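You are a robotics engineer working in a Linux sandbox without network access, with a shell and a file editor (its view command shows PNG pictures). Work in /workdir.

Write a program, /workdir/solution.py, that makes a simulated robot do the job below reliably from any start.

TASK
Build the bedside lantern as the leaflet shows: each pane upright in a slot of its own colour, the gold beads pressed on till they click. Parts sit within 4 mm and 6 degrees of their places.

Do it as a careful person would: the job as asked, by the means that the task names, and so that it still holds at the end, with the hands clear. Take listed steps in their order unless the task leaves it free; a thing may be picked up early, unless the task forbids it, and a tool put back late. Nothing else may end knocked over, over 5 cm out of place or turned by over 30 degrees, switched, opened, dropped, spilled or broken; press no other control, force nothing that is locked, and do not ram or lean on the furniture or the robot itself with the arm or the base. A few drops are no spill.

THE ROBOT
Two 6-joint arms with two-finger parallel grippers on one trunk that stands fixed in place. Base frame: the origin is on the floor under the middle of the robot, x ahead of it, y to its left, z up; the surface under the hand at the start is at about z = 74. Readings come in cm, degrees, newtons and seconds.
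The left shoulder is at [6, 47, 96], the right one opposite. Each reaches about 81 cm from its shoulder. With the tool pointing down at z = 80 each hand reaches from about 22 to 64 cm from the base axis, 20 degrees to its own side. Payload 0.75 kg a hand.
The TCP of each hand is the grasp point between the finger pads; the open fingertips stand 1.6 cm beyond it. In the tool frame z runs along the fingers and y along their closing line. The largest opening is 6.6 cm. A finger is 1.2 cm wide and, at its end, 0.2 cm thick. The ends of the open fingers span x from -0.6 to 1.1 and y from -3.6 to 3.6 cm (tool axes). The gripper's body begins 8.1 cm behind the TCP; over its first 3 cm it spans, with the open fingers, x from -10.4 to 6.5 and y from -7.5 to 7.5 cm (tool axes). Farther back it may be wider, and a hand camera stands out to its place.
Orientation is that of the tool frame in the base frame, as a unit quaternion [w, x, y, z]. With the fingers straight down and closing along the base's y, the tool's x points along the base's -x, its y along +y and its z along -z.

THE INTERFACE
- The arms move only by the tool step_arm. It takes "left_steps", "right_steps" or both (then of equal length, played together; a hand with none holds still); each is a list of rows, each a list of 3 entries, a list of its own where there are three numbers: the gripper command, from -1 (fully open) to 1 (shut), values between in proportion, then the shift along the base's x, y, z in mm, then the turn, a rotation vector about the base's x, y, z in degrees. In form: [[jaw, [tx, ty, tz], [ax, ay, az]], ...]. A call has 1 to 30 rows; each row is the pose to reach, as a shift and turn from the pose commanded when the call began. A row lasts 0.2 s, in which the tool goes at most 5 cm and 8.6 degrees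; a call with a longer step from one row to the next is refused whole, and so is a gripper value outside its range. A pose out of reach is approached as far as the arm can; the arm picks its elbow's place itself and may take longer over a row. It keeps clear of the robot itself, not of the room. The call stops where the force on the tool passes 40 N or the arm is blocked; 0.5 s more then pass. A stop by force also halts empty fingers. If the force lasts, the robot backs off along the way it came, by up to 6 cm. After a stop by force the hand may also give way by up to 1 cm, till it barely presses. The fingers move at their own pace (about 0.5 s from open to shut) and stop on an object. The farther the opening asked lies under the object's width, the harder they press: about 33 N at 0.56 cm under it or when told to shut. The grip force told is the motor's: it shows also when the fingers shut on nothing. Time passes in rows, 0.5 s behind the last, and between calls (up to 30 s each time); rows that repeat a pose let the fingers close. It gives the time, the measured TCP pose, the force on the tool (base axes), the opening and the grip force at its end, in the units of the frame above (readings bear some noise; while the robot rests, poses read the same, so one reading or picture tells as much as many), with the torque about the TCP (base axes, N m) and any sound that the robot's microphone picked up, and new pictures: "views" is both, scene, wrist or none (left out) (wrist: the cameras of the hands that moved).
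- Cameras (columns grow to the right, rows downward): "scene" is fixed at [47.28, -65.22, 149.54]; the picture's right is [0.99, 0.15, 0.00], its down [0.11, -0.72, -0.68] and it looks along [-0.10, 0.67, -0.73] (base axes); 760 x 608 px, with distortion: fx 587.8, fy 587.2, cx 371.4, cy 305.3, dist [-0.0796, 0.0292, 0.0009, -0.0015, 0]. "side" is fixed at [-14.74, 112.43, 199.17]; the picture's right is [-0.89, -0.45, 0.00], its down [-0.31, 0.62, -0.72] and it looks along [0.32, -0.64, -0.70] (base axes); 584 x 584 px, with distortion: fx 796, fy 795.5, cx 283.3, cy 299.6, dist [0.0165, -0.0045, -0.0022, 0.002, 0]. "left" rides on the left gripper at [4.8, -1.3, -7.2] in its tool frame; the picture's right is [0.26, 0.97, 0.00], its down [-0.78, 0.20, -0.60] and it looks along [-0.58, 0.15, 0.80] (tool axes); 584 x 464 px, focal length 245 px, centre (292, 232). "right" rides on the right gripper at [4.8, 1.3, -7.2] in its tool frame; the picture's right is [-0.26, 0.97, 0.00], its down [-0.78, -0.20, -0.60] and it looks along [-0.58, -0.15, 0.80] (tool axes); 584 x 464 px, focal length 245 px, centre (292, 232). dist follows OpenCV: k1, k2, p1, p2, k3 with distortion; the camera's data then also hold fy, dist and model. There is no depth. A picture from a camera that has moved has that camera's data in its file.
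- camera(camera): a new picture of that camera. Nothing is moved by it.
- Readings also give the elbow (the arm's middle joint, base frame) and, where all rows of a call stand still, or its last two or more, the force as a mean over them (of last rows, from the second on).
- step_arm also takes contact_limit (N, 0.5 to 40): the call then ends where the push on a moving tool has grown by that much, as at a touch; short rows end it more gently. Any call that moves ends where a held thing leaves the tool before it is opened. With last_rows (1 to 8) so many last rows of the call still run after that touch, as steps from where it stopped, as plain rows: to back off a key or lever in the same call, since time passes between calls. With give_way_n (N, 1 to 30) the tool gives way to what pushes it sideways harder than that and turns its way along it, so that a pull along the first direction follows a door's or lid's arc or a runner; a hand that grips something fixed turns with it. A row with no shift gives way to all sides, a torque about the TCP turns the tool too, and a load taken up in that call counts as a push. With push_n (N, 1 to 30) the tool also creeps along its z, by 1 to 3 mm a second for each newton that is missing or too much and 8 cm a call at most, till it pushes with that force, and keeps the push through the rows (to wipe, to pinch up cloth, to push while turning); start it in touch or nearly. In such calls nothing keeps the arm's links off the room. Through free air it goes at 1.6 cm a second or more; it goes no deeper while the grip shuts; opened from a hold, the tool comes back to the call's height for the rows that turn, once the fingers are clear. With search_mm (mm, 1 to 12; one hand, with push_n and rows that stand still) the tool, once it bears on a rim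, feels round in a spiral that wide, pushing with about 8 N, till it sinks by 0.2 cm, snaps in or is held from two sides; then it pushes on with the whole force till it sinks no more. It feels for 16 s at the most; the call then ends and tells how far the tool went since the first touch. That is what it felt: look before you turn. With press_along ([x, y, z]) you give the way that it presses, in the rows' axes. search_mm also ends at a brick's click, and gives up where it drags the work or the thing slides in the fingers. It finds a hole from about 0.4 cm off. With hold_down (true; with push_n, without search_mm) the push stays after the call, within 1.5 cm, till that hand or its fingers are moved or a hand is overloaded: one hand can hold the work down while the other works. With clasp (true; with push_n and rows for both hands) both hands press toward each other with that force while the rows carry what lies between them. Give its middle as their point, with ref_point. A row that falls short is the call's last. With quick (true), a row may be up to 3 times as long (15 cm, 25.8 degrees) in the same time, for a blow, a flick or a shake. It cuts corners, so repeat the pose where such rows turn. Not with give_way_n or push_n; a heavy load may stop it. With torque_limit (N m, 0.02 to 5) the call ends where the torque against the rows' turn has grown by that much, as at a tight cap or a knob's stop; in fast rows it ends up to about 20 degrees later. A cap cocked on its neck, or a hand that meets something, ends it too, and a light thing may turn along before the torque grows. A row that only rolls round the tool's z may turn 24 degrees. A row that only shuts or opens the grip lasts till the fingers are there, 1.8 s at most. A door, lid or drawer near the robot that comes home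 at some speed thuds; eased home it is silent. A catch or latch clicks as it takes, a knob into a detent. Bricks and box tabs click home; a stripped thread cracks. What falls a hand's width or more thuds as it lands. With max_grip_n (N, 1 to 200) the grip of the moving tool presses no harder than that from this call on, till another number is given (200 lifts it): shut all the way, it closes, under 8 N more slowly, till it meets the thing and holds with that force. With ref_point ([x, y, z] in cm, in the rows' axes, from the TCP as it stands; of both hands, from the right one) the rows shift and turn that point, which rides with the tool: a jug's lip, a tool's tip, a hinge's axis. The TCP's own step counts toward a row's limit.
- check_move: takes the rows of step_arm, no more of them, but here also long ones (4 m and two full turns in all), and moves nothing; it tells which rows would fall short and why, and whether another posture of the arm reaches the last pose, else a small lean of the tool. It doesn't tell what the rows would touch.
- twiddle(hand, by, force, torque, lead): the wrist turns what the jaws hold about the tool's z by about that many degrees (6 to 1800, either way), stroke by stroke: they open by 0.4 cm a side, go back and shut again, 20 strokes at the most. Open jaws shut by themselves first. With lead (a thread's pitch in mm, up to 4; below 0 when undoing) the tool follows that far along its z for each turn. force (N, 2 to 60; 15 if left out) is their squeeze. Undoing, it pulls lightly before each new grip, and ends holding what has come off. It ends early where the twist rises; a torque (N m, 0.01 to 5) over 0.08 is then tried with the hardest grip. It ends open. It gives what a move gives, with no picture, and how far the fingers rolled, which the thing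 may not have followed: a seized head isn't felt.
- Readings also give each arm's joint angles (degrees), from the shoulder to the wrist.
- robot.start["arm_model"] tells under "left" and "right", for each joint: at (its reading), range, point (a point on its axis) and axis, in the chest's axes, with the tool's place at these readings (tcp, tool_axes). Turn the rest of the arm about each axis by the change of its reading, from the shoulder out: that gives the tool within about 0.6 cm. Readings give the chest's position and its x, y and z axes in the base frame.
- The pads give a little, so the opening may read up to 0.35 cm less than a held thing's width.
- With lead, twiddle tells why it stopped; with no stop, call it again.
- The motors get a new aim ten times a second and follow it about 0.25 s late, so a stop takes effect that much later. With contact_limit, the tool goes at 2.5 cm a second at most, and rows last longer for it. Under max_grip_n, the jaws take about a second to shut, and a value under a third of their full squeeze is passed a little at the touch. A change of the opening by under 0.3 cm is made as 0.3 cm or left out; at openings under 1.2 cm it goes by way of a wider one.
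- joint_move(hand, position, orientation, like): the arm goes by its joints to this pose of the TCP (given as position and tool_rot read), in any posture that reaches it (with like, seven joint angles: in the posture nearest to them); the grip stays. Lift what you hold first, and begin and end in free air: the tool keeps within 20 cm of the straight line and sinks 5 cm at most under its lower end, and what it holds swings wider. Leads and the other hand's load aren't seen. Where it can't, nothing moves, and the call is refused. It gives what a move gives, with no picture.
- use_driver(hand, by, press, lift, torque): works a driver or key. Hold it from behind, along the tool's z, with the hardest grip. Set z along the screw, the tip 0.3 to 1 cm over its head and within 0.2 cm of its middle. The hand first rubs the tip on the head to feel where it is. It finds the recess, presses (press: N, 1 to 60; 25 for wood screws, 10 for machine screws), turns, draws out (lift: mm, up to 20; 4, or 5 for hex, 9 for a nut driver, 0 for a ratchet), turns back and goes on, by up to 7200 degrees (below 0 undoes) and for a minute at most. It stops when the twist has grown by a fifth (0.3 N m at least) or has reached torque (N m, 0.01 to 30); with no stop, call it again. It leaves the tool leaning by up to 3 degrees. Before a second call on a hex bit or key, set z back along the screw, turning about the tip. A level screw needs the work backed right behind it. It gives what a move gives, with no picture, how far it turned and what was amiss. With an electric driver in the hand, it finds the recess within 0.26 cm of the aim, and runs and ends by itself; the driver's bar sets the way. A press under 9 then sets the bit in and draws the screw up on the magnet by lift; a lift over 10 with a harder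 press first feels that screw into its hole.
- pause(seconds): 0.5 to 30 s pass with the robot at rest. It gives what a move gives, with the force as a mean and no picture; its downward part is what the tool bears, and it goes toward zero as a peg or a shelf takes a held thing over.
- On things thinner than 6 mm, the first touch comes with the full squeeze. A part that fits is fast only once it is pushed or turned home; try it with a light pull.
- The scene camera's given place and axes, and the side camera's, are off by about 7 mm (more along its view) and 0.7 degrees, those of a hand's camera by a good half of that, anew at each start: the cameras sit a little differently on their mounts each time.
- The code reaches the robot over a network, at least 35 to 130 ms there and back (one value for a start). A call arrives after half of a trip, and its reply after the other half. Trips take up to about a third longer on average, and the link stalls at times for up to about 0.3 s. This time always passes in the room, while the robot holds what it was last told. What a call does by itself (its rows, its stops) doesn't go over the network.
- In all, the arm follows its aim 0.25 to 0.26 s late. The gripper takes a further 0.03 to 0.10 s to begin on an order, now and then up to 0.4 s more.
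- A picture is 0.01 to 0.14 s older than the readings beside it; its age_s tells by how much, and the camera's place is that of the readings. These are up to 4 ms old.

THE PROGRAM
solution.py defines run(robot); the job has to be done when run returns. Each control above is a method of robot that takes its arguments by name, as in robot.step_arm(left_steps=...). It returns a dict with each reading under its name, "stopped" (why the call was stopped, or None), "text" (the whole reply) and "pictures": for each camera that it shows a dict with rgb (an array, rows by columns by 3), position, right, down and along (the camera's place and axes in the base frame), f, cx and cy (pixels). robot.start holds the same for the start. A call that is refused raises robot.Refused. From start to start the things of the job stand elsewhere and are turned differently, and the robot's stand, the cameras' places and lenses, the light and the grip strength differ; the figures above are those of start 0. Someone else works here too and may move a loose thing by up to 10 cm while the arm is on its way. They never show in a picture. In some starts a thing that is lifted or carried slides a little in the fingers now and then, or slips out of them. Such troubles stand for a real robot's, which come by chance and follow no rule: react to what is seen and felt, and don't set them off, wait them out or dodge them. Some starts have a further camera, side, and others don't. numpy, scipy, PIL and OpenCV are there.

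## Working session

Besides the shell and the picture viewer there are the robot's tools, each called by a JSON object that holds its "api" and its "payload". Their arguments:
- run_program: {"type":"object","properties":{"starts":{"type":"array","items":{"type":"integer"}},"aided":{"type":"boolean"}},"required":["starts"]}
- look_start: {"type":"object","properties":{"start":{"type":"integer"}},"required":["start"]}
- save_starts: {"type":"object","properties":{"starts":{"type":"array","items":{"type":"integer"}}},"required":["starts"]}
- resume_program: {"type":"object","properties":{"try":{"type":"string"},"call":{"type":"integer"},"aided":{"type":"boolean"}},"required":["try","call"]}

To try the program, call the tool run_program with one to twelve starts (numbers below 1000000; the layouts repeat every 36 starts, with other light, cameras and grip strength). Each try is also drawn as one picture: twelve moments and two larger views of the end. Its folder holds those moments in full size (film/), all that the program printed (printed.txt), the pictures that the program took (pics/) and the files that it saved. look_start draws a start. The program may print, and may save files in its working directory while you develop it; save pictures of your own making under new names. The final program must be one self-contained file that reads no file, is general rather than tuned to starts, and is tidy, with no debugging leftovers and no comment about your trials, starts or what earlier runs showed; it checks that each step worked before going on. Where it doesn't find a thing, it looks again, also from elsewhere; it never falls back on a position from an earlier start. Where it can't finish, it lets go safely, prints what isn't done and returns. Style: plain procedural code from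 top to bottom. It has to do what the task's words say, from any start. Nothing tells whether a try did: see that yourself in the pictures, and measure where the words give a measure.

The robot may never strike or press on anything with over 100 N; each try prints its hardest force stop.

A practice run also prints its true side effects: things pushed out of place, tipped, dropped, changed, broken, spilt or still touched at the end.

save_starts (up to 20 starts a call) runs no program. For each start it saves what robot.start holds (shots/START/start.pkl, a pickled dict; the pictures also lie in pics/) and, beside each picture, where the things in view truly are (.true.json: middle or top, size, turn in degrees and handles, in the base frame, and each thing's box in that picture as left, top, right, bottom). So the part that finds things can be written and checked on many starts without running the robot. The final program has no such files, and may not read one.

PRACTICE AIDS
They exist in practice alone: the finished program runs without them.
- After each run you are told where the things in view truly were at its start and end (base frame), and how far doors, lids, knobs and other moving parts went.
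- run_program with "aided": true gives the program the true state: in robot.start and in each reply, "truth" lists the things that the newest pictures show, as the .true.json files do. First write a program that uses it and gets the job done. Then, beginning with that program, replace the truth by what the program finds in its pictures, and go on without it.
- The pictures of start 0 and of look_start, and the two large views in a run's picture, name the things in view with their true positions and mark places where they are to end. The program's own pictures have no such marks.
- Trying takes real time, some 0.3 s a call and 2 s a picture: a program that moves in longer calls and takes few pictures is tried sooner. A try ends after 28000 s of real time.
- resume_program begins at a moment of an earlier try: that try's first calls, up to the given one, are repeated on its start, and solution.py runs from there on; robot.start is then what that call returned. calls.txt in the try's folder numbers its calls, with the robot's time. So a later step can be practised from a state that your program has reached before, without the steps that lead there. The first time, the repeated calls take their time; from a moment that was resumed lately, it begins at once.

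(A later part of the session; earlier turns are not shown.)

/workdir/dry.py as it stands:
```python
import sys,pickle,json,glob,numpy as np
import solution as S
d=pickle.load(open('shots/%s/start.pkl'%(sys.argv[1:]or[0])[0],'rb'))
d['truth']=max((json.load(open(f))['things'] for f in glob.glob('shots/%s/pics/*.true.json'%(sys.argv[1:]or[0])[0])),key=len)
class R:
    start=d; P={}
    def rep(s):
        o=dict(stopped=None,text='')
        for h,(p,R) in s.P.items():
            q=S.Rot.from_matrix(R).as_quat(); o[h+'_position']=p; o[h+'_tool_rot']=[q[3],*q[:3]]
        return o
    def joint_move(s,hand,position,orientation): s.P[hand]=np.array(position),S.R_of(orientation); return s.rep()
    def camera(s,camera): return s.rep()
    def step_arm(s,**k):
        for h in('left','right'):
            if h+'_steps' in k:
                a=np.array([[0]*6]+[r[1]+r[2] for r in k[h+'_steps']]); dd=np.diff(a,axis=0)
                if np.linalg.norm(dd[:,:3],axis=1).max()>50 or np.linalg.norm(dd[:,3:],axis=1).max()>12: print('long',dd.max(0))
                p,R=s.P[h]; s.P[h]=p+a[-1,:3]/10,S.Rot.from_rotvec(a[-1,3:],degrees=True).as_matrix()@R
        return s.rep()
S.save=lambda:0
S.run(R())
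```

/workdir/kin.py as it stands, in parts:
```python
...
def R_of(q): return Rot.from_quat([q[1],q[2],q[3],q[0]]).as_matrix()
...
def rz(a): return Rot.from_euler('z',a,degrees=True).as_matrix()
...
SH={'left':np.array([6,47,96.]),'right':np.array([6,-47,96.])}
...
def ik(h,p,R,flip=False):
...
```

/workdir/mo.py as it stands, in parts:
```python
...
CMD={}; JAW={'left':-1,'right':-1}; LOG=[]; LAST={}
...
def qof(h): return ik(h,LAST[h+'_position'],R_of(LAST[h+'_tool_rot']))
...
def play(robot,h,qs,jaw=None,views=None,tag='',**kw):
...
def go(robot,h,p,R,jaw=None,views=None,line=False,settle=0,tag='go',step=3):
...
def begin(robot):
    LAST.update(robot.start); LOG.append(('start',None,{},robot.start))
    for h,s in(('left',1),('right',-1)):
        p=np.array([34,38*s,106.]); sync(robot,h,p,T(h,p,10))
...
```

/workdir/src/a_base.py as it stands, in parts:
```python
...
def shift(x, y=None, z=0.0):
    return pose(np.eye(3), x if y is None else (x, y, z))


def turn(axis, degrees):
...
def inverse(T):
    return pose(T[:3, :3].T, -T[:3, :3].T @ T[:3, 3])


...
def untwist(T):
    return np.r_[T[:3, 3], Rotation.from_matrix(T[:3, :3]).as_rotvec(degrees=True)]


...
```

View /workdir/v/a.png

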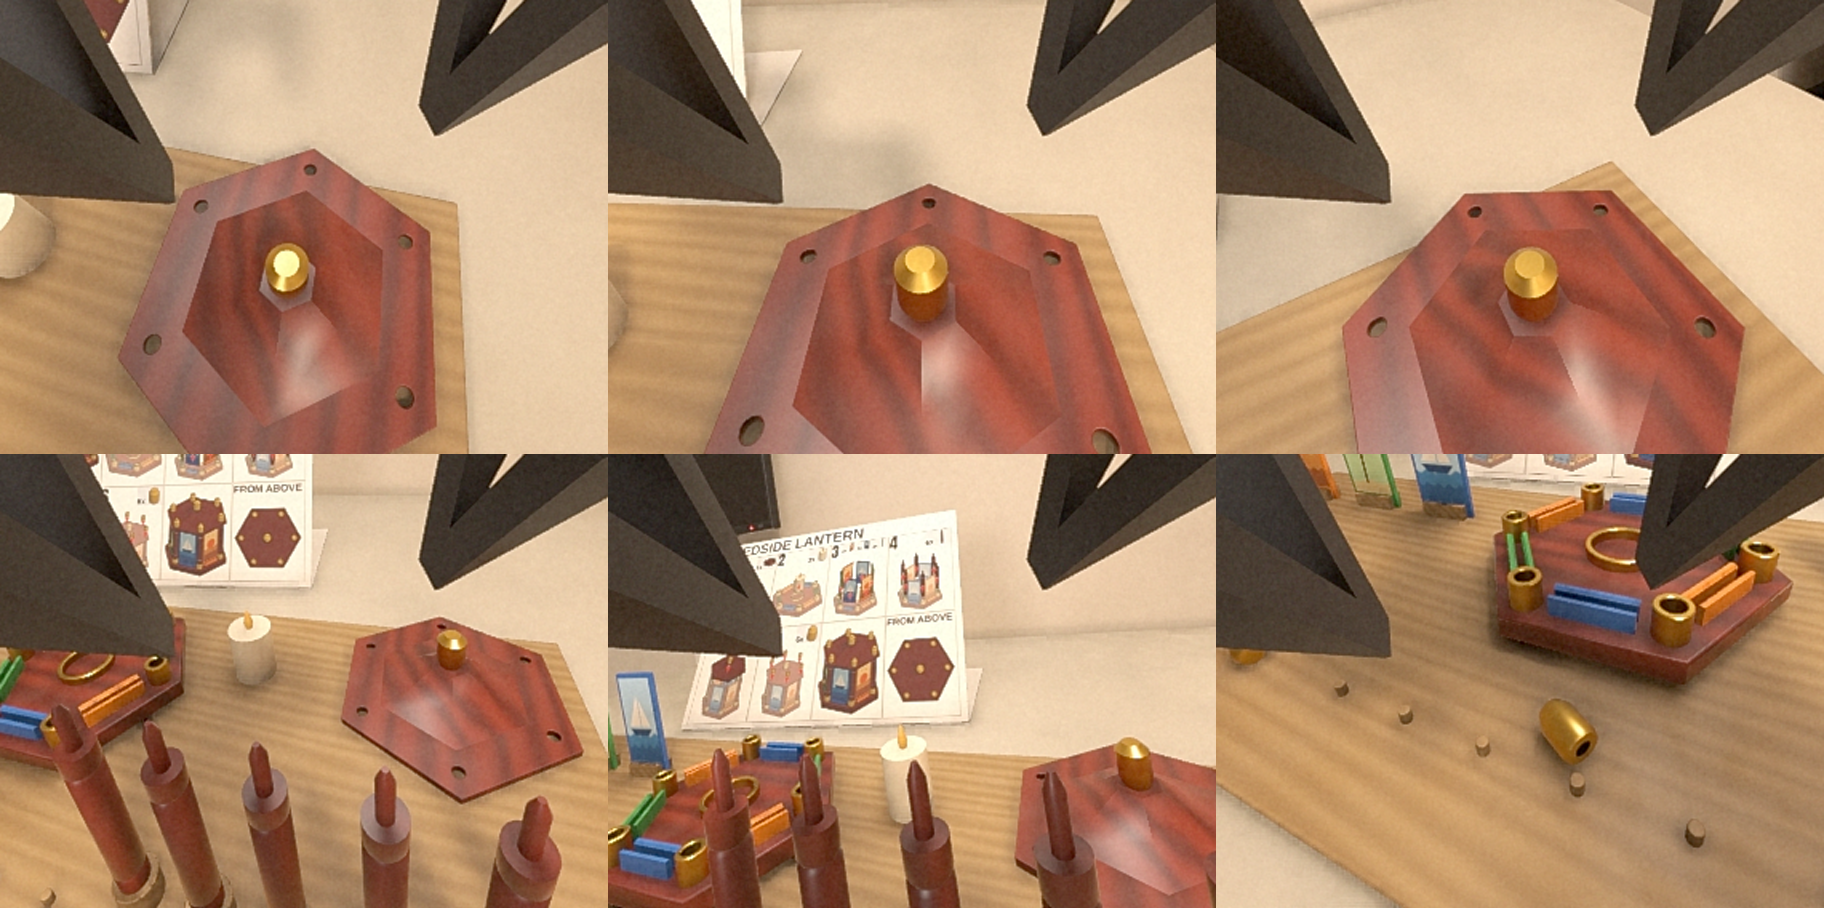

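```bash
cd /workdir && cat > t5.py <<'E'
from dev import *
import kin
def frames(h,q):
    s=-1 if h=='left' else 1
    T=shift(kin.SH[h])@turn('z',s*q[0]); o=[(T,s*T[:3,2])]
    T=T@turn('y',q[1]); o.append((T,T[:3,1]))
    T=T@shift(5.955,0,30)@turn('y',q[2]); o.append((T,T[:3,1]))
    T=T@shift(0,0,30)@turn('z',s*q[3]); o.append((T,s*T[:3,2]))
    T=T@turn('y',q[4]); o.append((T,T[:3,1]))
    T=T@turn('z',s*q[5]); o.append((T,s*T[:3,2]))
    return o,T@shift(0,0,19.97)
def greg(h,q):
    o,T=frames(h,q); cols=[]
    for link,ax in((1,0),(1,2),(2,2),(4,2),(5,0)):
        v=o[link][0][:3,ax]
        cols.append([np.cross(o[j][1],v)[2] if j<=link else 0 for j in range(6)])
    return np.array(cols).T
def tau(h,q,r):
    o,T=frames(h,q); F=np.array(r[h+'_contact_force']); M=np.array(r[h+'_ft_torque'])
    return np.array([a@(np.cross((T[:3,3]-U[:3,3])/100,F)+M) for U,a in o])
if __name__=='__main__':
  for f in sorted(glob.glob('runs/00[89]_start*/log.pkl')):
    log=pickle.load(open(f,'rb'))
    for h in('left','right'):
        D=[]
        for tag,hh,cmd,r in log:
            if hh==h and tag in('cal','go'):
                q=kin.ik(h,r[h+'_position'],kin.R_of(r[h+'_tool_rot'])); D.append((q,cmd[h]-q,tau(h,q,r),greg(h,q)))
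        q,off,t,Gr=map(np.array,zip(*D))
        print(f,h,len(D))
        for j in range(6):
            A=np.c_[np.radians(off[:,j]),Gr[:,j]]; x=np.linalg.lstsq(A,t[:,j],rcond=1e-6)[0]
            print('  j',j+1,x,'rms %.3f'%(A@x-t[:,j]).std(),'|tau| pct',np.percentile(np.abs(t[:,j]),[10,50,90]))
E
python t5.py
```

```text
runs/008_start0/log.pkl left 17
  j 1 [-80.02   0.     0.     0.     0.     0.  ] rms 0.446 |tau| pct [0.02 0.49 0.82]
  j 2 [15.81 -1.63 -0.85  0.81  1.72  0.15] rms 0.534 |tau| pct [0.01 0.36 1.21]
  j 3 [-173.53   -0.      0.      0.26    3.57   -0.12] rms 0.919 |tau| pct [1.54 2.2  2.62]
  j 4 [-6.44  0.    0.    0.    0.19  0.  ] rms 0.139 |tau| pct [0.03 0.12 0.22]
  j 5 [116.98   0.     0.     0.    -0.46   0.21] rms 1.428 |tau| pct [1.   1.5  1.98]
  j 6 [2.38 0.   0.   0.   0.   0.01] rms 0.030 |tau| pct [0.   0.01 0.06]
runs/008_start0/log.pkl right 17
  j 1 [21.57  0.    0.    0.    0.    0.  ] rms 0.391 |tau| pct [0.06 0.35 0.64]
  j 2 [-3.21 -0.23 -0.68  0.46 -1.18 -0.14] rms 0.871 |tau| pct [0.3  0.76 1.49]
  j 3 [-201.89   -0.      0.      1.53   -1.5    -1.15] rms 0.578 |tau| pct [0.78 2.24 2.86]
  j 4 [20.8   0.    0.    0.   -0.74 -0.15] rms 0.090 |tau| pct [0.02 0.11 0.18]
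  j 5 [200.18   0.     0.     0.    -5.01  -1.73] rms 1.115 |tau| pct [0.13 1.54 2.26]
  j 6 [ 0.98  0.    0.    0.    0.   -0.03] rms 0.033 |tau| pct [0.   0.02 0.06]
runs/008_start14/log.pkl left 18
  j 1 [15.36  0.    0.    0.    0.    0.  ] rms 0.345 |tau| pct [0.08 0.22 0.52]
  j 2 [47.9   0.56 -0.69 -1.26 -1.83  0.06] rms 0.293 |tau| pct [0.24 0.65 1.55]
  j 3 [-130.77   -0.     -0.      0.09    2.42   -0.6 ] rms 1.161 |tau| pct [1.41 2.48 2.83]
  j 4 [-3.98 -0.    0.    0.   -0.03  0.02] rms 0.086 |tau| pct [0.02 0.06 0.16]
  j 5 [199.21  -0.     0.     0.    -0.65  -0.62] rms 1.188 |tau| pct [0.91 1.6  2.29]
  j 6 [ 1.51  0.    0.    0.    0.   -0.01] rms 0.025 |tau| pct [0.01 0.02 0.04]
runs/008_start14/log.pkl right 17
  j 1 [2.66 0.   0.   0.   0.   0.  ] rms 0.339 |tau| pct [0.05 0.2  0.69]
  j 2 [ 2.48  3.19 -0.59 -2.5  -1.87  0.  ] rms 0.586 |tau| pct [0.15 0.78 1.31]
  j 3 [-118.36   -0.      0.      1.08   -1.31    0.03] rms 1.437 |tau| pct [0.69 2.14 2.51]
  j 4 [-2.4   0.    0.    0.   -0.11  0.  ] rms 0.075 |tau| pct [0.01 0.05 0.13]
  j 5 [34.81  0.    0.    0.   -0.77  0.37] rms 1.434 |tau| pct [0.52 1.4  2.23]
  j 6 [-1.63  0.    0.    0.    0.   -0.12] rms 0.026 |tau| pct [0.01 0.02 0.05]
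runs/008_start4/log.pkl left 18
  j 1 [-15.5   0.    0.    0.    0.    0. ] rms 0.471 |tau| pct [0.06 0.26 0.61]
  j 2 [11.03 -5.77 -1.74  4.51  2.76  0.21] rms 0.467 |tau| pct [0.14 0.6  1.04]
  j 3 [-199.08    0.      0.      1.71   -1.02   -0.1 ] rms 0.635 |tau| pct [1.26 1.88 2.29]
  j 4 [-3.32  0.    0.    0.    0.1   0.01] rms 0.110 |tau| pct [0.01 0.08 0.21]
  j 5 [150.56   0.     0.     0.    -2.24  -0.04] rms 1.226 |tau| pct [0.77 1.46 2.15]
  j 6 [1.51 0.   0.   0.   0.   0.  ] rms 0.029 |tau| pct [0.   0.02 0.05]
runs/008_start4/log.pkl right 21
  j 1 [36.66  0.    0.    0.    0.    0.  ] rms 0.370 |tau| pct [0.1  0.29 0.56]
  j 2 [-7.74 -2.54 -0.45  1.64  1.75 -0.26] rms 0.503 |tau| pct [0.1  0.51 1.08]
  j 3 [-123.09   -0.     -0.     -0.      2.76   -0.33] rms 0.774 |tau| pct [0.33 1.52 2.14]
  j 4 [-7.51 -0.    0.    0.    0.24  0.06] rms 0.105 |tau| pct [0.01 0.09 0.18]
  j 5 [97.19  0.    0.    0.   -0.07  0.31] rms 1.002 |tau| pct [0.16 0.88 1.78]
  j 6 [-0.46  0.    0.    0.    0.   -0.02] rms 0.030 |tau| pct [0.   0.02 0.05]
runs/009_start0/log.pkl left 25
  j 1 [-4.07  0.    0.    0.    0.    0.  ] rms 0.258 |tau| pct [0.05 0.24 0.39]
  j 2 [ -40.   -352.3   -20.04  304.5   112.74    0.55] rms 0.490 |tau| pct [0.24 0.65 1.16]
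  j 3 [-116.35    0.      0.      1.65    6.06    0.85] rms 1.135 |tau| pct [0.22 1.52 2.34]
  j 4 [-15.31  -0.    -0.     0.    -9.31   0.03] rms 0.117 |tau| pct [0.03 0.09 0.19]
  j 5 [-53.48   0.     0.     0.     8.49   0.41] rms 0.966 |tau| pct [0.3  0.97 1.91]
  j 6 [-0.25  0.    0.    0.    0.   -1.29] rms 0.018 |tau| pct [0.   0.01 0.03]
runs/009_start0/log.pkl right 28
  j 1 [-21.71   0.     0.     0.     0.     0.  ] rms 0.241 |tau| pct [0.04 0.14 0.42]
  j 2 [-5.76  4.59  2.03 -6.79  2.34 -0.96] rms 0.958 |tau| pct [0.42 1.18 1.54]
  j 3 [-133.37   -0.     -0.      1.24    0.72    0.79] rms 1.075 |tau| pct [0.8  1.34 2.84]
  j 4 [ 0.94 -0.    0.    0.    0.04  0.09] rms 0.096 |tau| pct [0.   0.08 0.18]
  j 5 [66.2   0.    0.    0.    1.35  1.27] rms 1.028 |tau| pct [0.06 0.45 2.28]
  j 6 [0.92 0.   0.   0.   0.   0.03] rms 0.027 |tau| pct [0.01 0.02 0.04]
```

```bash
cd /workdir && cat > ex6.py <<'E'
def run(robot):
    begin(robot)
    rng=np.random.default_rng(2); h='right'; out=[]
    def rd():
        return qof(h),np.array(LAST[h+'_contact_force']),np.array(LAST[h+'_ft_torque']),LAST['time_s']
    n=0
    while n<30:
        az=rng.uniform(5,45); p=SH[h]+rz(az)@[rng.uniform(38,72),0,rng.uniform(3,12)]
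        R=T(h,p,rng.uniform(0,70),rng.uniform(-100,100)*(n%2),rng.uniform(-35,35))
        q=ik(h,p,R)
        if q is None or q[2]<28 or q[4]<12 or q[4]>115 or abs(q[5])>150 or abs(q[3])>80: continue
        if (p+R@[-11,0,-11])[2]<95 or (p+R@[6.5,0,-8.1])[2]<95: continue
        n+=1; q0=CMD[h].copy(); m=int(np.abs(q-q0).max()/3)+4
        t=np.arange(1,m+1)/m; t=t*t*(3-2*t)
        play(robot,h,[q0+(q-q0)*s for s in t]); out.append(('move',n,q0,q,*rd()))
        play(robot,h,[q]*3); out.append(('wait',n,q0,q,*rd()))
        d=np.sign(q-q0)
        for k,st in enumerate((.1,.1,.2,.1) if n%3 else (-.2,-.2,-.2,-.3,-.4,-.5,-.2,-.2)):
            q0=CMD[h].copy(); q=q0+d*st
            play(robot,h,[q0+d*st/2,q,q]); out.append(('step',n,q0,q,*rd()))
    pickle.dump(out,open('dyn.pkl','wb'))
E
cat kin.py mo.py ex6.py > solution.py
```

```text
(no output)
```

{"api": "run_program", "payload": {"starts": [3,9], "aided": true}}

```text
start 3: the program ran to its end; ended at 452 s after 238 calls; force stops 0; side effects: none; picture: runs/010_start3/film.png
truly, at the start (base frame, cm): lantern plinth middle [51.5, 3.0, 76.5], turned -90.0 degrees; electric candle middle [59.4, -14.2, 78.0], turned -131.0 degrees; lantern post middle [38.5, -12.0, 81.7], turned -90.0 degrees; lantern post middle [38.5, -16.4, 81.7], turned -90.0 degrees; lantern post middle [38.5, -20.8, 81.7], turned -90.0 degrees; lantern post middle [38.5, -25.2, 81.7], turned -90.0 degrees; lantern post middle [38.5, -29.6, 81.7], turned -90.0 degrees; lantern post middle [38.5, -34.0, 81.7], turned -90.0 degrees; green pane middle [41.8, 39.0, 80.4], turned -90.0 degrees; blue pane middle [41.8, 30.0, 80.4], turned -90.0 degrees; orange pane middle [41.8, 21.0, 80.4], turned -90.0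 degrees; green pane middle [56.8, 30.0, 80.4], turned -90.0 degrees; blue pane middle [56.8, 21.0, 80.4], turned -90.0 degrees; orange pane middle [56.8, 39.0, 80.4], turned -90.0 degrees; lantern roof middle [56.6, -35.1, 77.4], turned -79.0 degrees; gold bead middle [34.3, 19.5, 75.4], turned 70.0 degrees
truly, at the end (base frame, cm): lantern plinth middle [51.5, 3.0, 76.5], turned -90.0 degrees; electric candle middle [59.4, -14.2, 78.0], turned -131.0 degrees; lantern post middle [38.5, -12.0, 81.7], turned -90.0 degrees; lantern post middle [38.5, -16.4, 81.7], turned -90.0 degrees; lantern post middle [38.5, -20.8, 81.7], turned -90.0 degrees; lantern post middle [38.5, -25.2, 81.7], turned -90.0 degrees; lantern post middle [38.5, -29.6, 81.7], turned -90.0 degrees; lantern post middle [38.5, -34.0, 81.7], turned -90.0 degrees; green pane middle [41.8, 39.0, 80.4], turned -90.0 degrees; blue pane middle [41.8, 30.0, 80.4], turned -90.0 degrees; orange pane middle [41.8, 21.0, 80.4], turned -90.0 degrees; green pane middle [56.8, 30.0, 80.4], turned -90.0 degrees; blue pane middle [56.8, 21.0, 80.4], turned -90.0 degrees; orange pane middle [56.8, 39.0, 80.4], turned -90.0 degrees; lantern roof middle [56.6, -35.1, 77.4], turned -79.0 degrees; gold bead middle [34.3, 19.5, 75.4], turned 70.0 degrees

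start 9: the program ran to its end; ended at 446 s after 238 calls; force stops 0; side effects: none; picture: runs/010_start9/film.png
truly, at the start (base frame, cm): lantern plinth middle [46.3, -2.1, 76.5], turned -89.0 degrees; electric candle middle [51.7, -17.3, 78.0], turned 9.0 degrees; lantern post middle [33.4, -17.2, 81.7], turned -89.0 degrees; lantern post middle [33.5, -21.6, 81.7], turned -89.0 degrees; lantern post middle [33.5, -26.0, 81.7], turned -89.0 degrees; lantern post middle [33.6, -30.4, 81.7], turned -89.0 degrees; lantern post middle [33.6, -34.8, 81.7], turned -89.0 degrees; lantern post middle [33.7, -39.2, 81.7], turned -89.0 degrees; green pane middle [36.2, 33.9, 80.4], turned -89.0 degrees; blue pane middle [36.3, 24.9, 80.4], turned -89.0 degrees; orange pane middle [36.4, 15.9, 80.4], turned -89.0 degrees; green pane middle [51.3, 25.0, 80.4], turned -89.0 degrees; blue pane middle [51.4, 16.0, 80.4], turned -89.0 degrees; orange pane middle [51.2, 34.0, 80.4], turned -89.0 degrees; lantern roof middle [48.7, -37.6, 77.4], turned 48.0 degrees; gold bead middle [26.7, -2.4, 75.4], turned 88.0 degrees
truly, at the end (base frame, cm): lantern plinth middle [46.3, -2.1, 76.5], turned -89.0 degrees; electric candle middle [51.7, -17.3, 78.0], turned 9.0 degrees; lantern post middle [33.4, -17.2, 81.7], turned -89.0 degrees; lantern post middle [33.5, -21.6, 81.7], turned -89.0 degrees; lantern post middle [33.5, -26.0, 81.7], turned -89.0 degrees; lantern post middle [33.6, -30.4, 81.7], turned -89.0 degrees; lantern post middle [33.6, -34.8, 81.7], turned -89.0 degrees; lantern post middle [33.7, -39.2, 81.7], turned -89.0 degrees; green pane middle [36.2, 33.9, 80.4], turned -89.0 degrees; blue pane middle [36.3, 24.9, 80.4], turned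 -89.0 degrees; orange pane middle [36.4, 15.9, 80.4], turned -89.0 degrees; green pane middle [51.3, 25.0, 80.4], turned -89.0 degrees; blue pane middle [51.4, 16.0, 80.4], turned -89.0 degrees; orange pane middle [51.2, 34.0, 80.4], turned -89.0 degrees; lantern roof middle [48.7, -37.6, 77.4], turned 48.0 degrees; gold bead middle [26.7, -2.4, 75.4], turned 88.0 degrees
```

```bash
cd /workdir && cat > t6.py <<'E'
from t5 import *
for st in(3,9):
    D=pickle.load(open(f'runs/010_start{st}/dyn.pkl','rb'))
    mv=[d for d in D if d[0]=='move']; wt=[d for d in D if d[0]=='wait']
    print('creep rms',np.std([b[4]-a[4] for a,b in zip(mv,wt)],0))
    fw=[d for d in D if d[0]=='step' and d[1]%3]
    for name,S in(('wait',wt),('fw',fw)):
      off=np.array([d[3]-d[4] for d in S]); sg=np.array([np.sign(d[3]-d[2]) for d in S]); Gr=np.array([greg('right',d[4]) for d in S])
      for j in range(6):
        A=np.c_[sg[:,j],Gr[:,j]]; x=np.linalg.lstsq(A,off[:,j],rcond=1e-6)[0]
        print(st,name,'j',j+1,x,'rms %.3f'%(A@x-off[:,j]).std())
    if st==3:
      for n in(1,2,3,4,6):
        S=[d for d in D if d[1]==n]; d0=np.sign(S[0][3]-S[0][2]); print(n,S[0][3].round(0),S[0][3]-S[0][2])
        for d in S: print('   ',d[0],'%.1f'%((d[3]-S[0][3])*d0)[0],(d[4]-S[0][4])*d0,'off',(d[3]-d[4])*d0,d[5],'%.1f'%d[7])
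E
python t6.py
```

```text
creep rms [0.02 0.02 0.05 0.06 0.08 0.09]
3 wait j 1 [0.18 0.   0.   0.   0.   0.  ] rms 0.075
3 wait j 2 [ 0.69  0.93  1.05 -0.24  0.04  0.09] rms 0.176
3 wait j 3 [ 0.38  0.   -0.    0.56 -0.24 -0.16] rms 0.279
3 wait j 4 [ 0.15 -0.    0.    0.    0.62 -0.11] rms 0.219
3 wait j 5 [ 0.15 -0.    0.    0.    0.38  0.08] rms 0.241
3 wait j 6 [0.23 0.   0.   0.   0.   0.32] rms 0.299
3 fw j 1 [0.19 0.   0.   0.   0.   0.  ] rms 0.107
3 fw j 2 [ 0.67  0.43  1.02  0.16  0.09 -0.02] rms 0.120
3 fw j 3 [ 0.26  0.   -0.    0.61 -0.29  0.04] rms 0.141
3 fw j 4 [ 0.2   0.    0.    0.    0.44 -0.16] rms 0.225
3 fw j 5 [ 0.18  0.    0.    0.    0.35 -0.01] rms 0.184
3 fw j 6 [0.25 0.   0.   0.   0.   0.02] rms 0.249
1 [ 15.  21.  61.   2.  92. -17.] [ -3.12  39.84 -49.32   1.85  13.32 -16.6 ]
    move -0.0 [-0.  0. -0.  0.  0. -0.] off [ 0.25 -0.33  0.89  0.3   0.2   0.43] [-7.6 -1.4 -2.1] 7.8
    wait -0.0 [ 0.05  0.02 -0.01  0.   -0.03  0.05] off [ 0.2  -0.35  0.91  0.3   0.23  0.37] [-7.1 -1.1 -2.6] 9.0
    step 0.1 [ 0.05  0.02 -0.01  0.   -0.03  0.05] off [ 0.3  -0.25  1.01  0.4   0.33  0.47] [-6.7 -2.3 -3.6] 10.1
    step 0.2 [0.4  0.11 0.13 0.39 0.26 0.61] off [ 0.06 -0.24  0.97  0.12  0.14  0.01] [-7.  -1.7 -3.7] 11.3
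    step 0.4 [0.46 0.37 0.38 0.4  0.27 0.79] off [ 0.19 -0.3   0.91  0.31  0.33  0.04] [-2.2 -1.   0.4] 12.5
    step 0.5 [0.7  0.54 0.61 0.75 0.45 0.89] off [ 0.05 -0.37  0.79  0.05  0.25  0.04] [-7.2 -1.6 -3.8] 13.6
2 [ 25. -12. 124. -45.  38.  79.] [ 10.85 -33.41  63.65 -47.67 -55.02  95.92]
    move 0.0 [ 0. -0.  0. -0. -0.  0.] off [0.15 1.1  0.19 0.9  0.56 0.83] [4.  2.  0.7] 22.0
    wait 0.0 [ 0. -0.  0. -0. -0.  0.] off [0.15 1.1  0.19 0.9  0.56 0.83] [ 5.2  1.7 -0.1] 23.2
    step 0.1 [0.07 0.15 0.4  0.73 0.36 0.8 ] off [ 0.17  1.05 -0.1   0.27  0.29  0.14] [4.1 2.  0.8] 24.3
    step 0.2 [0.07 0.15 0.4  0.73 0.36 0.8 ] off [ 0.27  1.15 -0.    0.37  0.39  0.24] [ 5.5  2.5 -0.4] 25.5
    step 0.4 [0.54 0.54 0.73 0.99 0.76 1.23] off [ 0.    0.96 -0.13  0.31  0.2   0.01] [ 3.8  3.6 -0.8] 26.7
    step 0.5 [0.54 0.53 0.74 1.01 0.77 1.25] off [ 0.1   1.07 -0.05  0.39  0.28  0.08] [ 3.5  1.8 -1. ] 27.9
3 [ 19.  24.  74.  18.  41. -26.] [  -7.     36.12  -50.5    63.63    3.6  -105.03]
    move -0.0 [-0.  0. -0.  0.  0. -0.] off [ 0.24 -0.2   1.04  0.46 -0.02  0.04] [-4.  -1.2  0.3] 36.8
    wait -0.0 [0.05 0.03 0.03 0.25 0.06 0.29] off [ 0.2  -0.22  1.01  0.21 -0.09 -0.25] [-3.5 -0.6  0.4] 38.0
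    step -0.2 [ 0.02  0.03  0.03  0.09  0.02 -0.08] off [ 0.02 -0.43  0.82  0.17 -0.24 -0.08] [-5.1 -2.2 -1.8] 39.1
    step -0.4 [-0.01  0.01  0.03 -0.15 -0.02 -0.36] off [-0.15 -0.61  0.62  0.21 -0.41 -0.  ] [-4.8 -1.1 -1.1] 40.3
    step -0.6 [-0.35  0.    0.03 -0.51 -0.32 -0.68] off [-0.01 -0.8   0.41  0.37 -0.3   0.12] [ 0.3 -0.2  0.7] 41.5
    step -0.9 [-0.61  0.05  0.09 -0.81 -0.42 -1.2 ] off [-0.05 -1.15  0.06  0.37 -0.5   0.34] [4.8 1.  1.3] 42.6
    step -1.3 [-1.03 -0.   -0.18 -1.43 -0.74 -1.77] off [-0.02 -1.49 -0.08  0.59 -0.58  0.51] [4.1 2.5 0.3] 43.8
    step -1.8 [-1.4   0.09 -0.49 -1.72 -1.09 -2.23] off [-0.16 -2.09 -0.27  0.38 -0.74  0.47] [ 6.1  1.2 -1.4] 45.0
    step -2.0 [-1.65 -0.15 -1.   -1.99 -1.66 -2.21] off [-0.11 -2.04  0.05  0.45 -0.36  0.25] [ 4.4  2.1 -1.6] 46.2
    step -2.2 [-1.84 -0.23 -0.98 -2.22 -1.6  -2.55] off [-0.11 -2.16 -0.18  0.48 -0.62  0.38] [ 4.5  0.6 -2.5] 47.3
4 [ 14.  -3. 108.  22.  44.  41.] [ -6.68 -24.03  31.7    6.02   5.38  64.31]
    move -0.0 [-0. -0.  0.  0.  0.  0.] off [ 0.16  1.51 -0.02  0.03  0.03  0.44] [ 6.2  2.1 -0.1] 52.9
    wait -0.0 [-0.    0.06  0.19  0.05 -0.12 -0.06] off [ 0.17  1.45 -0.21 -0.02  0.16  0.5 ] [ 4.9  0.8 -0.1] 54.1
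    step 0.1 [ 0.01  0.22  0.41  0.05 -0.09  0.14] off [ 0.25  1.39 -0.33  0.08  0.23  0.4 ] [ 5.   0.6 -0.2] 55.2
    step 0.2 [ 0.15  0.38  0.54  0.19 -0.11  0.2 ] off [ 0.22  1.33 -0.36  0.04  0.35  0.44] [ 4.5  1.3 -0.2] 56.4
    step 0.4 [0.3  0.53 0.57 0.26 0.08 0.81] off [ 0.26  1.38 -0.2   0.16  0.35  0.02] [ 5.2  1.4 -0.1] 57.6
    step 0.5 [0.33 0.68 0.78 0.23 0.27 0.95] off [ 0.33  1.33 -0.3   0.3   0.26 -0.01] [6.1 2.3 0.5] 58.8
6 [24. 26. 58.  5. 66. 68.] [ 8.21 -7.5  -4.46 22.93 40.37 48.64]
    move 0.0 [ 0. -0. -0.  0.  0.  0.] off [ 0.27  1.75  0.82 -0.    0.2   0.35] [ 3.2  1.6 -1.2] 73.8
    wait 0.0 [ 0.06 -0.07  0.13 -0.05  0.4   0.15] off [ 0.22  1.83  0.69  0.05 -0.21  0.2 ] [ 1.8  0.5 -2.1] 74.9
    step -0.2 [ 0.06 -0.1   0.22 -0.03  0.3   0.04] off [ 0.02  1.65  0.41 -0.17 -0.3   0.11] [ 0.1  0.2 -1.8] 76.1
    step -0.4 [-0.18 -0.04  0.11  0.    0.   -0.18] off [ 0.05  1.4   0.31 -0.4  -0.21  0.13] [ 1.9  1.4 -0.2] 77.4
    step -0.6 [-0.3   0.    0.03 -0.33 -0.1  -0.35] off [-0.03  1.15  0.2  -0.27 -0.3   0.1 ] [3.9 2.  1.8] 78.5
    step -0.9 [-0.52 -0.02  0.   -0.7  -0.12 -0.67] off [-0.1   0.87 -0.08 -0.2  -0.59  0.12] [2.2 0.6 0.7] 79.7
    step -1.3 [-0.82  0.04 -0.52 -1.33 -0.79 -0.79] off [-0.2   0.41  0.05  0.03 -0.32 -0.16] [0.6 0.7 1.4] 80.9
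    step -1.8 [-1.19 -0.32 -1.21 -1.86 -1.4  -1.26] off [-0.34  0.27  0.24  0.06 -0.2  -0.19] [0.2 0.2 2.1] 82.1
    step -2.0 [-1.55 -0.45 -1.6  -2.07 -1.74 -1.38] off [-0.18  0.2   0.42  0.07 -0.07 -0.27] [-0.9 -0.1  1.1] 83.2
    step -2.2 [-1.86 -0.5  -2.2  -2.16 -2.3  -1.71] off [-0.07  0.06  0.83 -0.04  0.3  -0.14] [-3.  -0.6  0.7] 84.4
creep rms [0.01 0.02 0.04 0.06 0.05 0.04]
9 wait j 1 [0.11 0.   0.   0.   0.   0.  ] rms 0.072
9 wait j 2 [0.7  0.3  0.95 0.28 0.23 0.04] rms 0.159
9 wait j 3 [ 0.31  0.   -0.    0.6  -0.31 -0.13] rms 0.259
9 wait j 4 [ 0.03  0.    0.    0.    0.64 -0.16] rms 0.257
9 wait j 5 [0.17 0.   0.   0.   0.48 0.03] rms 0.241
9 wait j 6 [ 0.19  0.    0.    0.    0.   -0.05] rms 0.364
9 fw j 1 [0.13 0.   0.   0.   0.   0.  ] rms 0.099
9 fw j 2 [ 0.7   0.74  0.97 -0.12  0.05 -0.02] rms 0.158
9 fw j 3 [0.36 0.   0.   0.54 0.02 0.05] rms 0.176
9 fw j 4 [ 0.09  0.    0.    0.    0.41 -0.08] rms 0.258
9 fw j 5 [ 0.23  0.    0.    0.    0.21 -0.11] rms 0.205
9 fw j 6 [ 0.16  0.    0.    0.    0.   -0.15] rms 0.301
```

```bash
cd /workdir && cat > t7.py <<'E'
from t5 import *
log=pickle.load(open('runs/009_start0/log.pkl','rb'))
r=log[-3][3]; print({k:v for k,v in r.items() if k not in('pictures','truth')})
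r=[l[3] for l in log if l[0]=='part'][0]; print({k:v for k,v in r['pictures']['right'].items() if k!='rgb'}); print(r.keys())
for st in(3,9):
    D=pickle.load(open(f'runs/010_start{st}/dyn.pkl','rb'))
    S=[d for d in D if d[0]=='wait']+[d for d in D if d[0]=='step' and d[1]%3]
    off=np.array([d[3]-d[4] for d in S]); sg=np.array([np.sign(d[3]-d[2]) for d in S]); Gr=np.array([greg('right',d[4]) for d in S])
    R=np.zeros_like(off)
    for j in range(6):
        A=np.c_[sg[:,j],Gr[:,j]]; x=np.linalg.lstsq(A,off[:,j],rcond=1e-6)[0]; R[:,j]=off[:,j]-A@x
    print(np.corrcoef(R.T))
    E=[]
    for d,r in zip(S,R):
        A=frames('right',d[4])[1]; B=frames('right',d[4]+r)[1]; E.append(untwist(inverse(A)@B))
    E=np.array(E); print(E.std(0)); print(np.percentile(np.linalg.norm(E[:,:3],axis=1),[10,50,90,100]),np.percentile(np.linalg.norm(E[:,3:],axis=1),[10,50,90,100]))
E
python t7.py
```

```text
{'stopped': None, 'text': "time_s: 146.3\nleft_position: [33.95, 37.98, 106.56]\nleft_tool_rot: [0.097, 0.156, 0.983, -0.015]\nleft_contact_force: [4.1, -2.6, 2.7]\nleft_ft_torque: [0.11, 0.09, 0.0]\nleft_grip_width: 6.6\nleft_gripper_force: 0.1\nleft_joint angles: [17.9, -19.7, 0.0, 109.9, 0.0, 78.6, -0.2]\nleft_elbow: [1.72, 48.39, 126.2]\nright_position: [35.82, 1.05, 85.59]\nright_tool_rot: [0.185, -0.269, 0.942, 0.073]\nright_contact_force: [1.0, 0.7, 2.6]\nright_ft_torque: [-0.1, 0.04, -0.03]\nright_grip_width: 6.6\nright_gripper_force: 0.1\nright_joint angles: [61.4, 35.6, 0.0, 80.0, -13.1, 43.9, 37.2]\nright_elbow: [16.71, -27.41, 116.89]\nright joints allow a turn about the tool's z of: [130.0, -210.0]\nchest position: [-0.0, -0.01, 96.01]\nchest axes: [[1.0, 0.0, 0.0], [0.0, 1.0, 0.0], [0.0, 0.0, 1.0]]", 'time_s': 146.3, 'left_position': [33.95, 37.98, 106.56], 'left_tool_rot':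 [0.097, 0.156, 0.983, -0.015], 'left_contact_force': [4.1, -2.6, 2.7], 'left_ft_torque': [0.11, 0.09, 0.0], 'left_grip_width': 6.6, 'left_gripper_force': 0.1, 'left_joint angles': [17.9, -19.7, 0.0, 109.9, 0.0, 78.6, -0.2], 'left_elbow': [1.72, 48.39, 126.2], 'right_position': [35.82, 1.05, 85.59], 'right_tool_rot': [0.185, -0.269, 0.942, 0.073], 'right_contact_force': [1.0, 0.7, 2.6], 'right_ft_torque': [-0.1, 0.04, -0.03], 'right_grip_width': 6.6, 'right_gripper_force': 0.1, 'right_joint angles': [61.4, 35.6, 0.0, 80.0, -13.1, 43.9, 37.2], 'right_elbow': [16.71, -27.41, 116.89], "right joints allow a turn about the tool's z of": [130.0, -210.0], 'chest position': [-0.0, -0.01, 96.01], 'chest axes': [[1.0, 0.0, 0.0], [0.0, 1.0, 0.0], [0.0, 0.0, 1.0]]}
{'position': array([ 51.45, -30.76, 100.64]), 'right': array([-0.12,  0.99,  0.06]), 'down': array([0.78, 0.05, 0.63]), 'along': array([ 0.62,  0.12, -0.78]), 'f': 245.0, 'cx': 292.0, 'cy': 232.0, 'age_s': 0.084}
dict_keys(['stopped', 'text', 'taken', 'truth', 'pictures'])
[[ 1.   -0.01 -0.01 -0.48 -0.03  0.48]
 [-0.01  1.   -0.62  0.01  0.34  0.2 ]
 [-0.01 -0.62  1.    0.08 -0.66 -0.02]
 [-0.48  0.01  0.08  1.   -0.11 -0.61]
 [-0.03  0.34 -0.66 -0.11  1.   -0.06]
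 [ 0.48  0.2  -0.02 -0.61 -0.06  1.  ]]
[0.07 0.07 0.08 0.15 0.16 0.21]
[0.06 0.12 0.18 0.27] [0.11 0.27 0.45 0.72]
[[ 1.   -0.25  0.07 -0.51  0.07  0.37]
 [-0.25  1.   -0.62  0.19  0.54 -0.06]
 [ 0.07 -0.62  1.   -0.29 -0.76  0.25]
 [-0.51  0.19 -0.29  1.    0.09 -0.81]
 [ 0.07  0.54 -0.76  0.09  1.   -0.09]
 [ 0.37 -0.06  0.25 -0.81 -0.09  1.  ]]
[0.06 0.06 0.1  0.15 0.18 0.19]
[0.05 0.1  0.21 0.34] [0.13 0.27 0.46 0.64]
```

```bash
cd /workdir && cat > ex7.py <<'E'
def run(robot):
    begin(robot)
    h='right'; out=[]
    def rd(tag): out.append((tag,CMD[h].copy(),qof(h)))
    p=np.array([48,-5,98.]); R=T(h,p,40,20,10)
    go(robot,h,p,R)
    for tag,d,n in(('j1',[.04,0,0,0,0,0],22),('j6',[0,0,0,0,0,.12],22),('j5',[0,0,0,0,.1,0],22),('all',[.04]*6,20)):
        for k in range(n):
            play(robot,h,[CMD[h]+d]); rd(tag)
    rng=np.random.default_rng(0)
    for k in range(12):
        q0=CMD[h].copy(); q=ik(h,p+rng.uniform(-4,4,3),T(h,p,rng.uniform(30,50),rng.uniform(-20,20),rng.uniform(-10,10)))
        if q is None: continue
        m=int(np.abs(q-q0).max()/3)+4; t=np.arange(1,m+1)/m; t=t*t*(3-2*t)
        play(robot,h,[q0+(q-q0)*s for s in t]); out.append(('dir',np.sign(q-q0),q*0)); rd('move')
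        play(robot,h,[q]); rd('same')
        play(robot,h,[q+[0,0,0,0,0,2],q]); rd('wiggle')
        play(robot,h,[q+[0,0,0,0,0,-2],q]); rd('wiggle')
    pickle.dump(out,open('dyn.pkl','wb'))
E
cat kin.py mo.py ex7.py > solution.py; python dry.py; rm dyn.pkl
```

```text
(no output)
```

{"api": "run_program", "payload": {"starts": [3], "aided": true}}

```text
start 3: the program ran to its end; ended at 143 s after 137 calls; force stops 0; side effects: none; picture: runs/011_start3/film.png
truly, at the start (base frame, cm): lantern plinth middle [51.5, 3.0, 76.5], turned -90.0 degrees; electric candle middle [59.4, -14.2, 78.0], turned -131.0 degrees; lantern post middle [38.5, -12.0, 81.7], turned -90.0 degrees; lantern post middle [38.5, -16.4, 81.7], turned -90.0 degrees; lantern post middle [38.5, -20.8, 81.7], turned -90.0 degrees; lantern post middle [38.5, -25.2, 81.7], turned -90.0 degrees; lantern post middle [38.5, -29.6, 81.7], turned -90.0 degrees; lantern post middle [38.5, -34.0, 81.7], turned -90.0 degrees; green pane middle [41.8, 39.0, 80.4], turned -90.0 degrees; blue pane middle [41.8, 30.0, 80.4], turned -90.0 degrees; orange pane middle [41.8, 21.0, 80.4], turned -90.0 degrees; green pane middle [56.8, 30.0, 80.4], turned -90.0 degrees; blue pane middle [56.8, 21.0, 80.4], turned -90.0 degrees; orange pane middle [56.8, 39.0, 80.4], turned -90.0 degrees; lantern roof middle [56.6, -35.1, 77.4], turned -79.0 degrees; gold bead middle [34.3, 19.5, 75.4], turned 70.0 degrees
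truly, at the end (base frame, cm): lantern plinth middle [51.5, 3.0, 76.5], turned -90.0 degrees; electric candle middle [59.4, -14.2, 78.0], turned -131.0 degrees; lantern post middle [38.5, -12.0, 81.7], turned -90.0 degrees; lantern post middle [38.5, -16.4, 81.7], turned -90.0 degrees; lantern post middle [38.5, -20.8, 81.7], turned -90.0 degrees; lantern post middle [38.5, -25.2, 81.7], turned -90.0 degrees; lantern post middle [38.5, -29.6, 81.7], turned -90.0 degrees; lantern post middle [38.5, -34.0, 81.7], turned -90.0 degrees; green pane middle [41.8, 39.0, 80.4], turned -90.0 degrees; blue pane middle [41.8, 30.0, 80.4], turned -90.0 degrees; orange pane middle [41.8, 21.0, 80.4], turned -90.0 degrees; green pane middle [56.8, 30.0, 80.4], turned -90.0 degrees; blue pane middle [56.8, 21.0, 80.4], turned -90.0 degrees; orange pane middle [56.8, 39.0, 80.4], turned -90.0 degrees; lantern roof middle [56.6, -35.1, 77.4], turned -79.0 degrees; gold bead middle [34.3, 19.5, 75.4], turned 70.0 degrees
```

```bash
cd /workdir && cat > t8.py <<'E'
from t5 import *
D=pickle.load(open('runs/011_start3/dyn.pkl','rb'))
c0,q0=D[0][1:]
for d in D[:86]: print(d[0],(d[1]-c0),d[2]-q0)
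for d in D[86:126]:
    if d[0]=='dir': s=d[1]; print()
    else:
        o=d[1]-d[2]; print(d[0][:4],o+[0,1,.5,0,.15,0]-s*[.15,.7,.3,.15,.2,.2],end='')
E
python t8.py | sed 's/  */ /g; s/0\./\./g'
```

```text
j1 [. . . . . .] [. . . . . .]
j1 [.04 . . . . . ] [-.05 .06 -.11 .16 -. -.02]
j1 [.08 . . . . . ] [-.04 .07 -.14 .14 .02 . ]
j1 [.12 . . . . . ] [ .01 .02 -.11 .4 .01 -.37]
j1 [.16 . . . . . ] [ .01 .02 -.11 .4 .01 -.37]
j1 [.2 . . . . . ] [ .01 .02 -.11 .4 .01 -.37]
j1 [.24 . . . . . ] [ .03 .02 -.11 .38 . -.34]
j1 [.28 . . . . . ] [ .03 .02 -.11 .38 . -.34]
j1 [.32 . . . . . ] [ .08 .02 -.1 .33 -.01 -.26]
j1 [.36 . . . . . ] [ .15 .05 -.11 .26 -.04 -.16]
j1 [.4 . . . . . ] [ .18 .08 -.16 .46 .05 -.24]
j1 [.44 . . . . . ] [ .21 .05 -.11 .43 .02 -.19]
j1 [.48 . . . . . ] [ .31 .08 -.22 .3 .06 -. ]
j1 [.52 . . . . . ] [ .42 .03 -.08 .12 -.17 .29]
j1 [.56 . . . . . ] [ .43 .04 -.11 .1 -.15 .32]
j1 [.6 . . . . . ] [ .45 .08 -.19 .64 -.25 -.53]
j1 [.64 . . . . . ] [ .45 .08 -.19 .64 -.25 -.53]
j1 [.68 . . . . . ] [ .47 .04 -.12 .59 -.39 -.5 ]
j1 [.72 . . . . . ] [ .48 .06 -.14 .58 -.38 -.49]
j1 [.76 . . . . . ] [ .52 .06 -.1 .94 -.39 -.67]
j1 [.8 . . . . . ] [ .56 .05 -.09 .95 -.43 -.68]
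j1 [.84 . . . . . ] [ .56 .05 -.09 .95 -.43 -.68]
j6 [.84 . . . . .12] [ .56 .05 -.09 .95 -.43 -.68]
j6 [.84 . . . . .24] [ .64 .02 -. .83 -.61 -.55]
j6 [.84 . . . . .36] [ .69 .01 . .63 -.64 -.11]
j6 [.84 . . . . .48] [ .68 -. .03 .64 -.65 -.13]
j6 [.84 . . . . .6 ] [ .65 .05 -.09 .81 -.49 -.39]
j6 [.84 . . . . .72] [ .69 .08 -.22 .98 -.37 -.16]
j6 [.84 . . . . .84] [ .64 .04 -.1 1.41 -.51 -.5 ]
j6 [.84 . . . . .96] [ .66 .07 -.21 .78 -.3 .47]
j6 [.84 . . . . 1.08] [ .64 .08 -.2 .81 -.31 .44]
j6 [.84 . . . . 1.2 ] [ .67 .02 -.07 .69 -.52 .63]
j6 [.84 . . . . 1.32] [ .67 .02 -.07 .69 -.52 .63]
j6 [.84 . . . . 1.44] [ .67 .02 -.07 .69 -.52 .63]
j6 [.84 . . . . 1.56] [ .67 .02 -.07 .69 -.52 .63]
j6 [.84 . . . . 1.68] [ .64 .01 -.03 .88 -.57 .97]
j6 [.84 . . . . 1.8 ] [ .64 .01 -.03 .88 -.57 .97]
j6 [.84 . . . . 1.92] [ .64 .01 -.03 .88 -.57 .97]
j6 [.84 . . . . 2.04] [ .64 .01 -.03 .88 -.57 .97]
j6 [.84 . . . . 2.16] [ .69 .03 -.08 .36 -.48 2.01]
j6 [.84 . . . . 2.28] [ .72 .07 -.1 .38 -.29 1.69]
j6 [.84 . . . . 2.4 ] [ .72 .09 -.15 .38 -.19 1.83]
j6 [.84 . . . . 2.52] [ .73 .06 -.03 .99 -.06 1.63]
j6 [.84 . . . . 2.64] [ .75 .11 -.12 .48 -.09 2.58]
j5 [.84 . . . .1 2.64] [ .73 .08 -.02 .62 -.41 2.38]
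j5 [.84 . . . .2 2.64] [ .73 .08 -.02 .62 -.41 2.38]
j5 [.84 . . . .3 2.64] [ .73 .07 -.03 .62 -.4 2.39]
j5 [.84 . . . .4 2.64] [ .77 .08 -.04 .49 -.4 2.66]
j5 [.84 . . . .5 2.64] [ .72 .13 -.24 .6 .55 2.37]
j5 [.84 . . . .6 2.64] [ .76 .11 -.25 .39 .6 2.54]
j5 [.84 . . . .7 2.64] [ .76 .11 -.25 .39 .6 2.54]
j5 [.84 . . . .8 2.64] [ .76 .11 -.25 .39 .6 2.54]
j5 [.84 . . . .9 2.64] [ .7 .11 -.22 .67 .57 2.2 ]
j5 [.84 . . . 1. 2.64] [ .72 .13 -.27 .64 .6 2.24]
j5 [.84 . . . 1.1 2.64] [ .72 .13 -.27 .64 .6 2.24]
j5 [.84 . . . 1.2 2.64] [ .73 .11 -.23 .59 .56 2.38]
j5 [.84 . . . 1.3 2.64] [ .73 .11 -.23 .59 .56 2.38]
j5 [.84 . . . 1.4 2.64] [ .75 .19 -.25 .29 1.17 2.72]
j5 [.84 . . . 1.5 2.64] [ .74 .17 -.23 .3 1.16 2.71]
j5 [.84 . . . 1.6 2.64] [ .74 .17 -.23 .3 1.16 2.71]
j5 [.84 . . . 1.7 2.64] [ .77 .2 -.25 .58 1.44 2.14]
j5 [.84 . . . 1.8 2.64] [ .77 .2 -.25 .58 1.44 2.14]
j5 [.84 . . . 1.9 2.64] [ .77 .2 -.25 .58 1.44 2.14]
j5 [.84 . . . 2. 2.64] [ .76 .22 -.28 .59 1.54 2.25]
j5 [.84 . . . 2.1 2.64] [ .76 .22 -.28 .59 1.54 2.25]
j5 [.84 . . . 2.2 2.64] [ .76 .22 -.28 .59 1.54 2.25]
all [.88 .04 .04 .04 2.24 2.68] [ .77 .2 -.26 .59 1.53 2.26]
all [.92 .08 .08 .08 2.28 2.72] [ .82 .27 -.34 .21 2.19 2.8 ]
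all [.96 .12 .12 .12 2.32 2.76] [ .85 .24 -.29 .18 2.16 2.85]
all [1. .16 .16 .16 2.36 2.8 ] [ .86 .24 -.29 .34 2.12 2.76]
all [1.04 .2 .2 .2 2.4 2.84] [ .91 .3 -.32 .24 1.98 2.85]
all [1.08 .24 .24 .24 2.44 2.88] [ .92 .42 -.25 .47 2.24 2.78]
all [1.12 .28 .28 .28 2.48 2.92] [ 1.04 .5 -.29 .35 2.28 3.12]
all [1.16 .32 .32 .32 2.52 2.96] [ 1.14 .5 -.26 .46 2.08 2.98]
all [1.2 .36 .36 .36 2.56 3. ] [ 1.14 .5 -.26 .46 2.08 2.98]
all [1.24 .4 .4 .4 2.6 3.04] [ 1.19 .7 -.37 .53 2.55 3.08]
all [1.28 .44 .44 .44 2.64 3.08] [ 1.2 .69 -.34 .52 2.54 3.09]
all [1.32 .48 .48 .48 2.68 3.12] [1.24 .69 .01 .75 2.16 2.91]
all [1.36 .52 .52 .52 2.72 3.16] [ 1.27 .71 -.04 .72 2.17 2.97]
all [1.4 .56 .56 .56 2.76 3.2 ] [1.22 .65 .08 1.07 2.43 2.78]
all [1.44 .6 .6 .6 2.8 3.24] [1.42 .68 .05 .69 2.4 3.31]
all [1.48 .64 .64 .64 2.84 3.28] [1.42 .74 .06 .88 2.29 3.18]
all [1.52 .68 .68 .68 2.88 3.32] [1.39 .8 .15 .81 2.32 3.21]
all [1.56 .72 .72 .72 2.92 3.36] [1.38 .82 .3 1.26 2.27 3.03]
all [1.6 .76 .76 .76 2.96 3.4 ] [1.38 .82 .3 1.26 2.27 3.03]
all [1.64 .8 .8 .8 3. 3.44] [1.51 .82 .33 1.05 2.34 3.3 ]

move [-. -.39 .3 .13 -.24 -.11]same [-.05 -.35 .25 .32 -.16 -.14]wigg [ .02 -.42 .47 .41 -.18 -.34]wigg [ . -.47 .69 .39 -.34 .37]
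move [-.15 -.66 .55 .29 -.18 -.62]same [-.15 -.65 .52 .29 -.17 -.62]wigg [-.1 -.53 .29 .16 .12 -.68]wigg [-.11 -.47 .28 -.59 .14 .62]
move [-.33 -1.58 .78 .84 -.54 -.9 ]same [-.33 -1.58 .78 .84 -.54 -.9 ]wigg [-.07 -1.53 .64 .12 -.3 -.31]wigg [ .06 -1.48 .52 -.22 -.26 .72]
move [-.06 -.61 .79 .34 -.57 -.24]same [-.04 -.6 .78 .26 -.55 -.03]wigg [-.21 -.65 .81 .68 -.5 -.58]wigg [-.18 -.65 .72 .5 -.24 -.29]
move [-.15 -.29 .13 .32 -.09 -.1 ]same [-.07 -.23 -.04 -.15 .15 .5 ]wigg [-.2 -.2 -.03 .4 -.22 -.38]wigg [-.13 -.19 .02 .52 -.11 -.23]
move [-.09 -.25 .27 .38 -.01 -.59]same [-.09 -.25 .27 .38 -.01 -.59]wigg [-.09 -.29 .33 .48 -.14 -.92]wigg [-.13 -.29 .28 .58 .09 -.51]
move [ .15 -.32 -.01 -.2 .04 .38]same [ .14 -.3 -.03 -.19 .05 .36]wigg [-.04 -.34 .22 .3 -.44 -.51]wigg [-.06 -.39 .49 .36 -.29 -.1 ]
move [-.03 -.39 .25 .03 -.11 .06]same [-.03 -.38 .11 -. .12 .11]wigg [-.02 -.34 -. 1.08 .23 -1.28]wigg [-.07 -.33 -.04 .42 .25 -.35]
```

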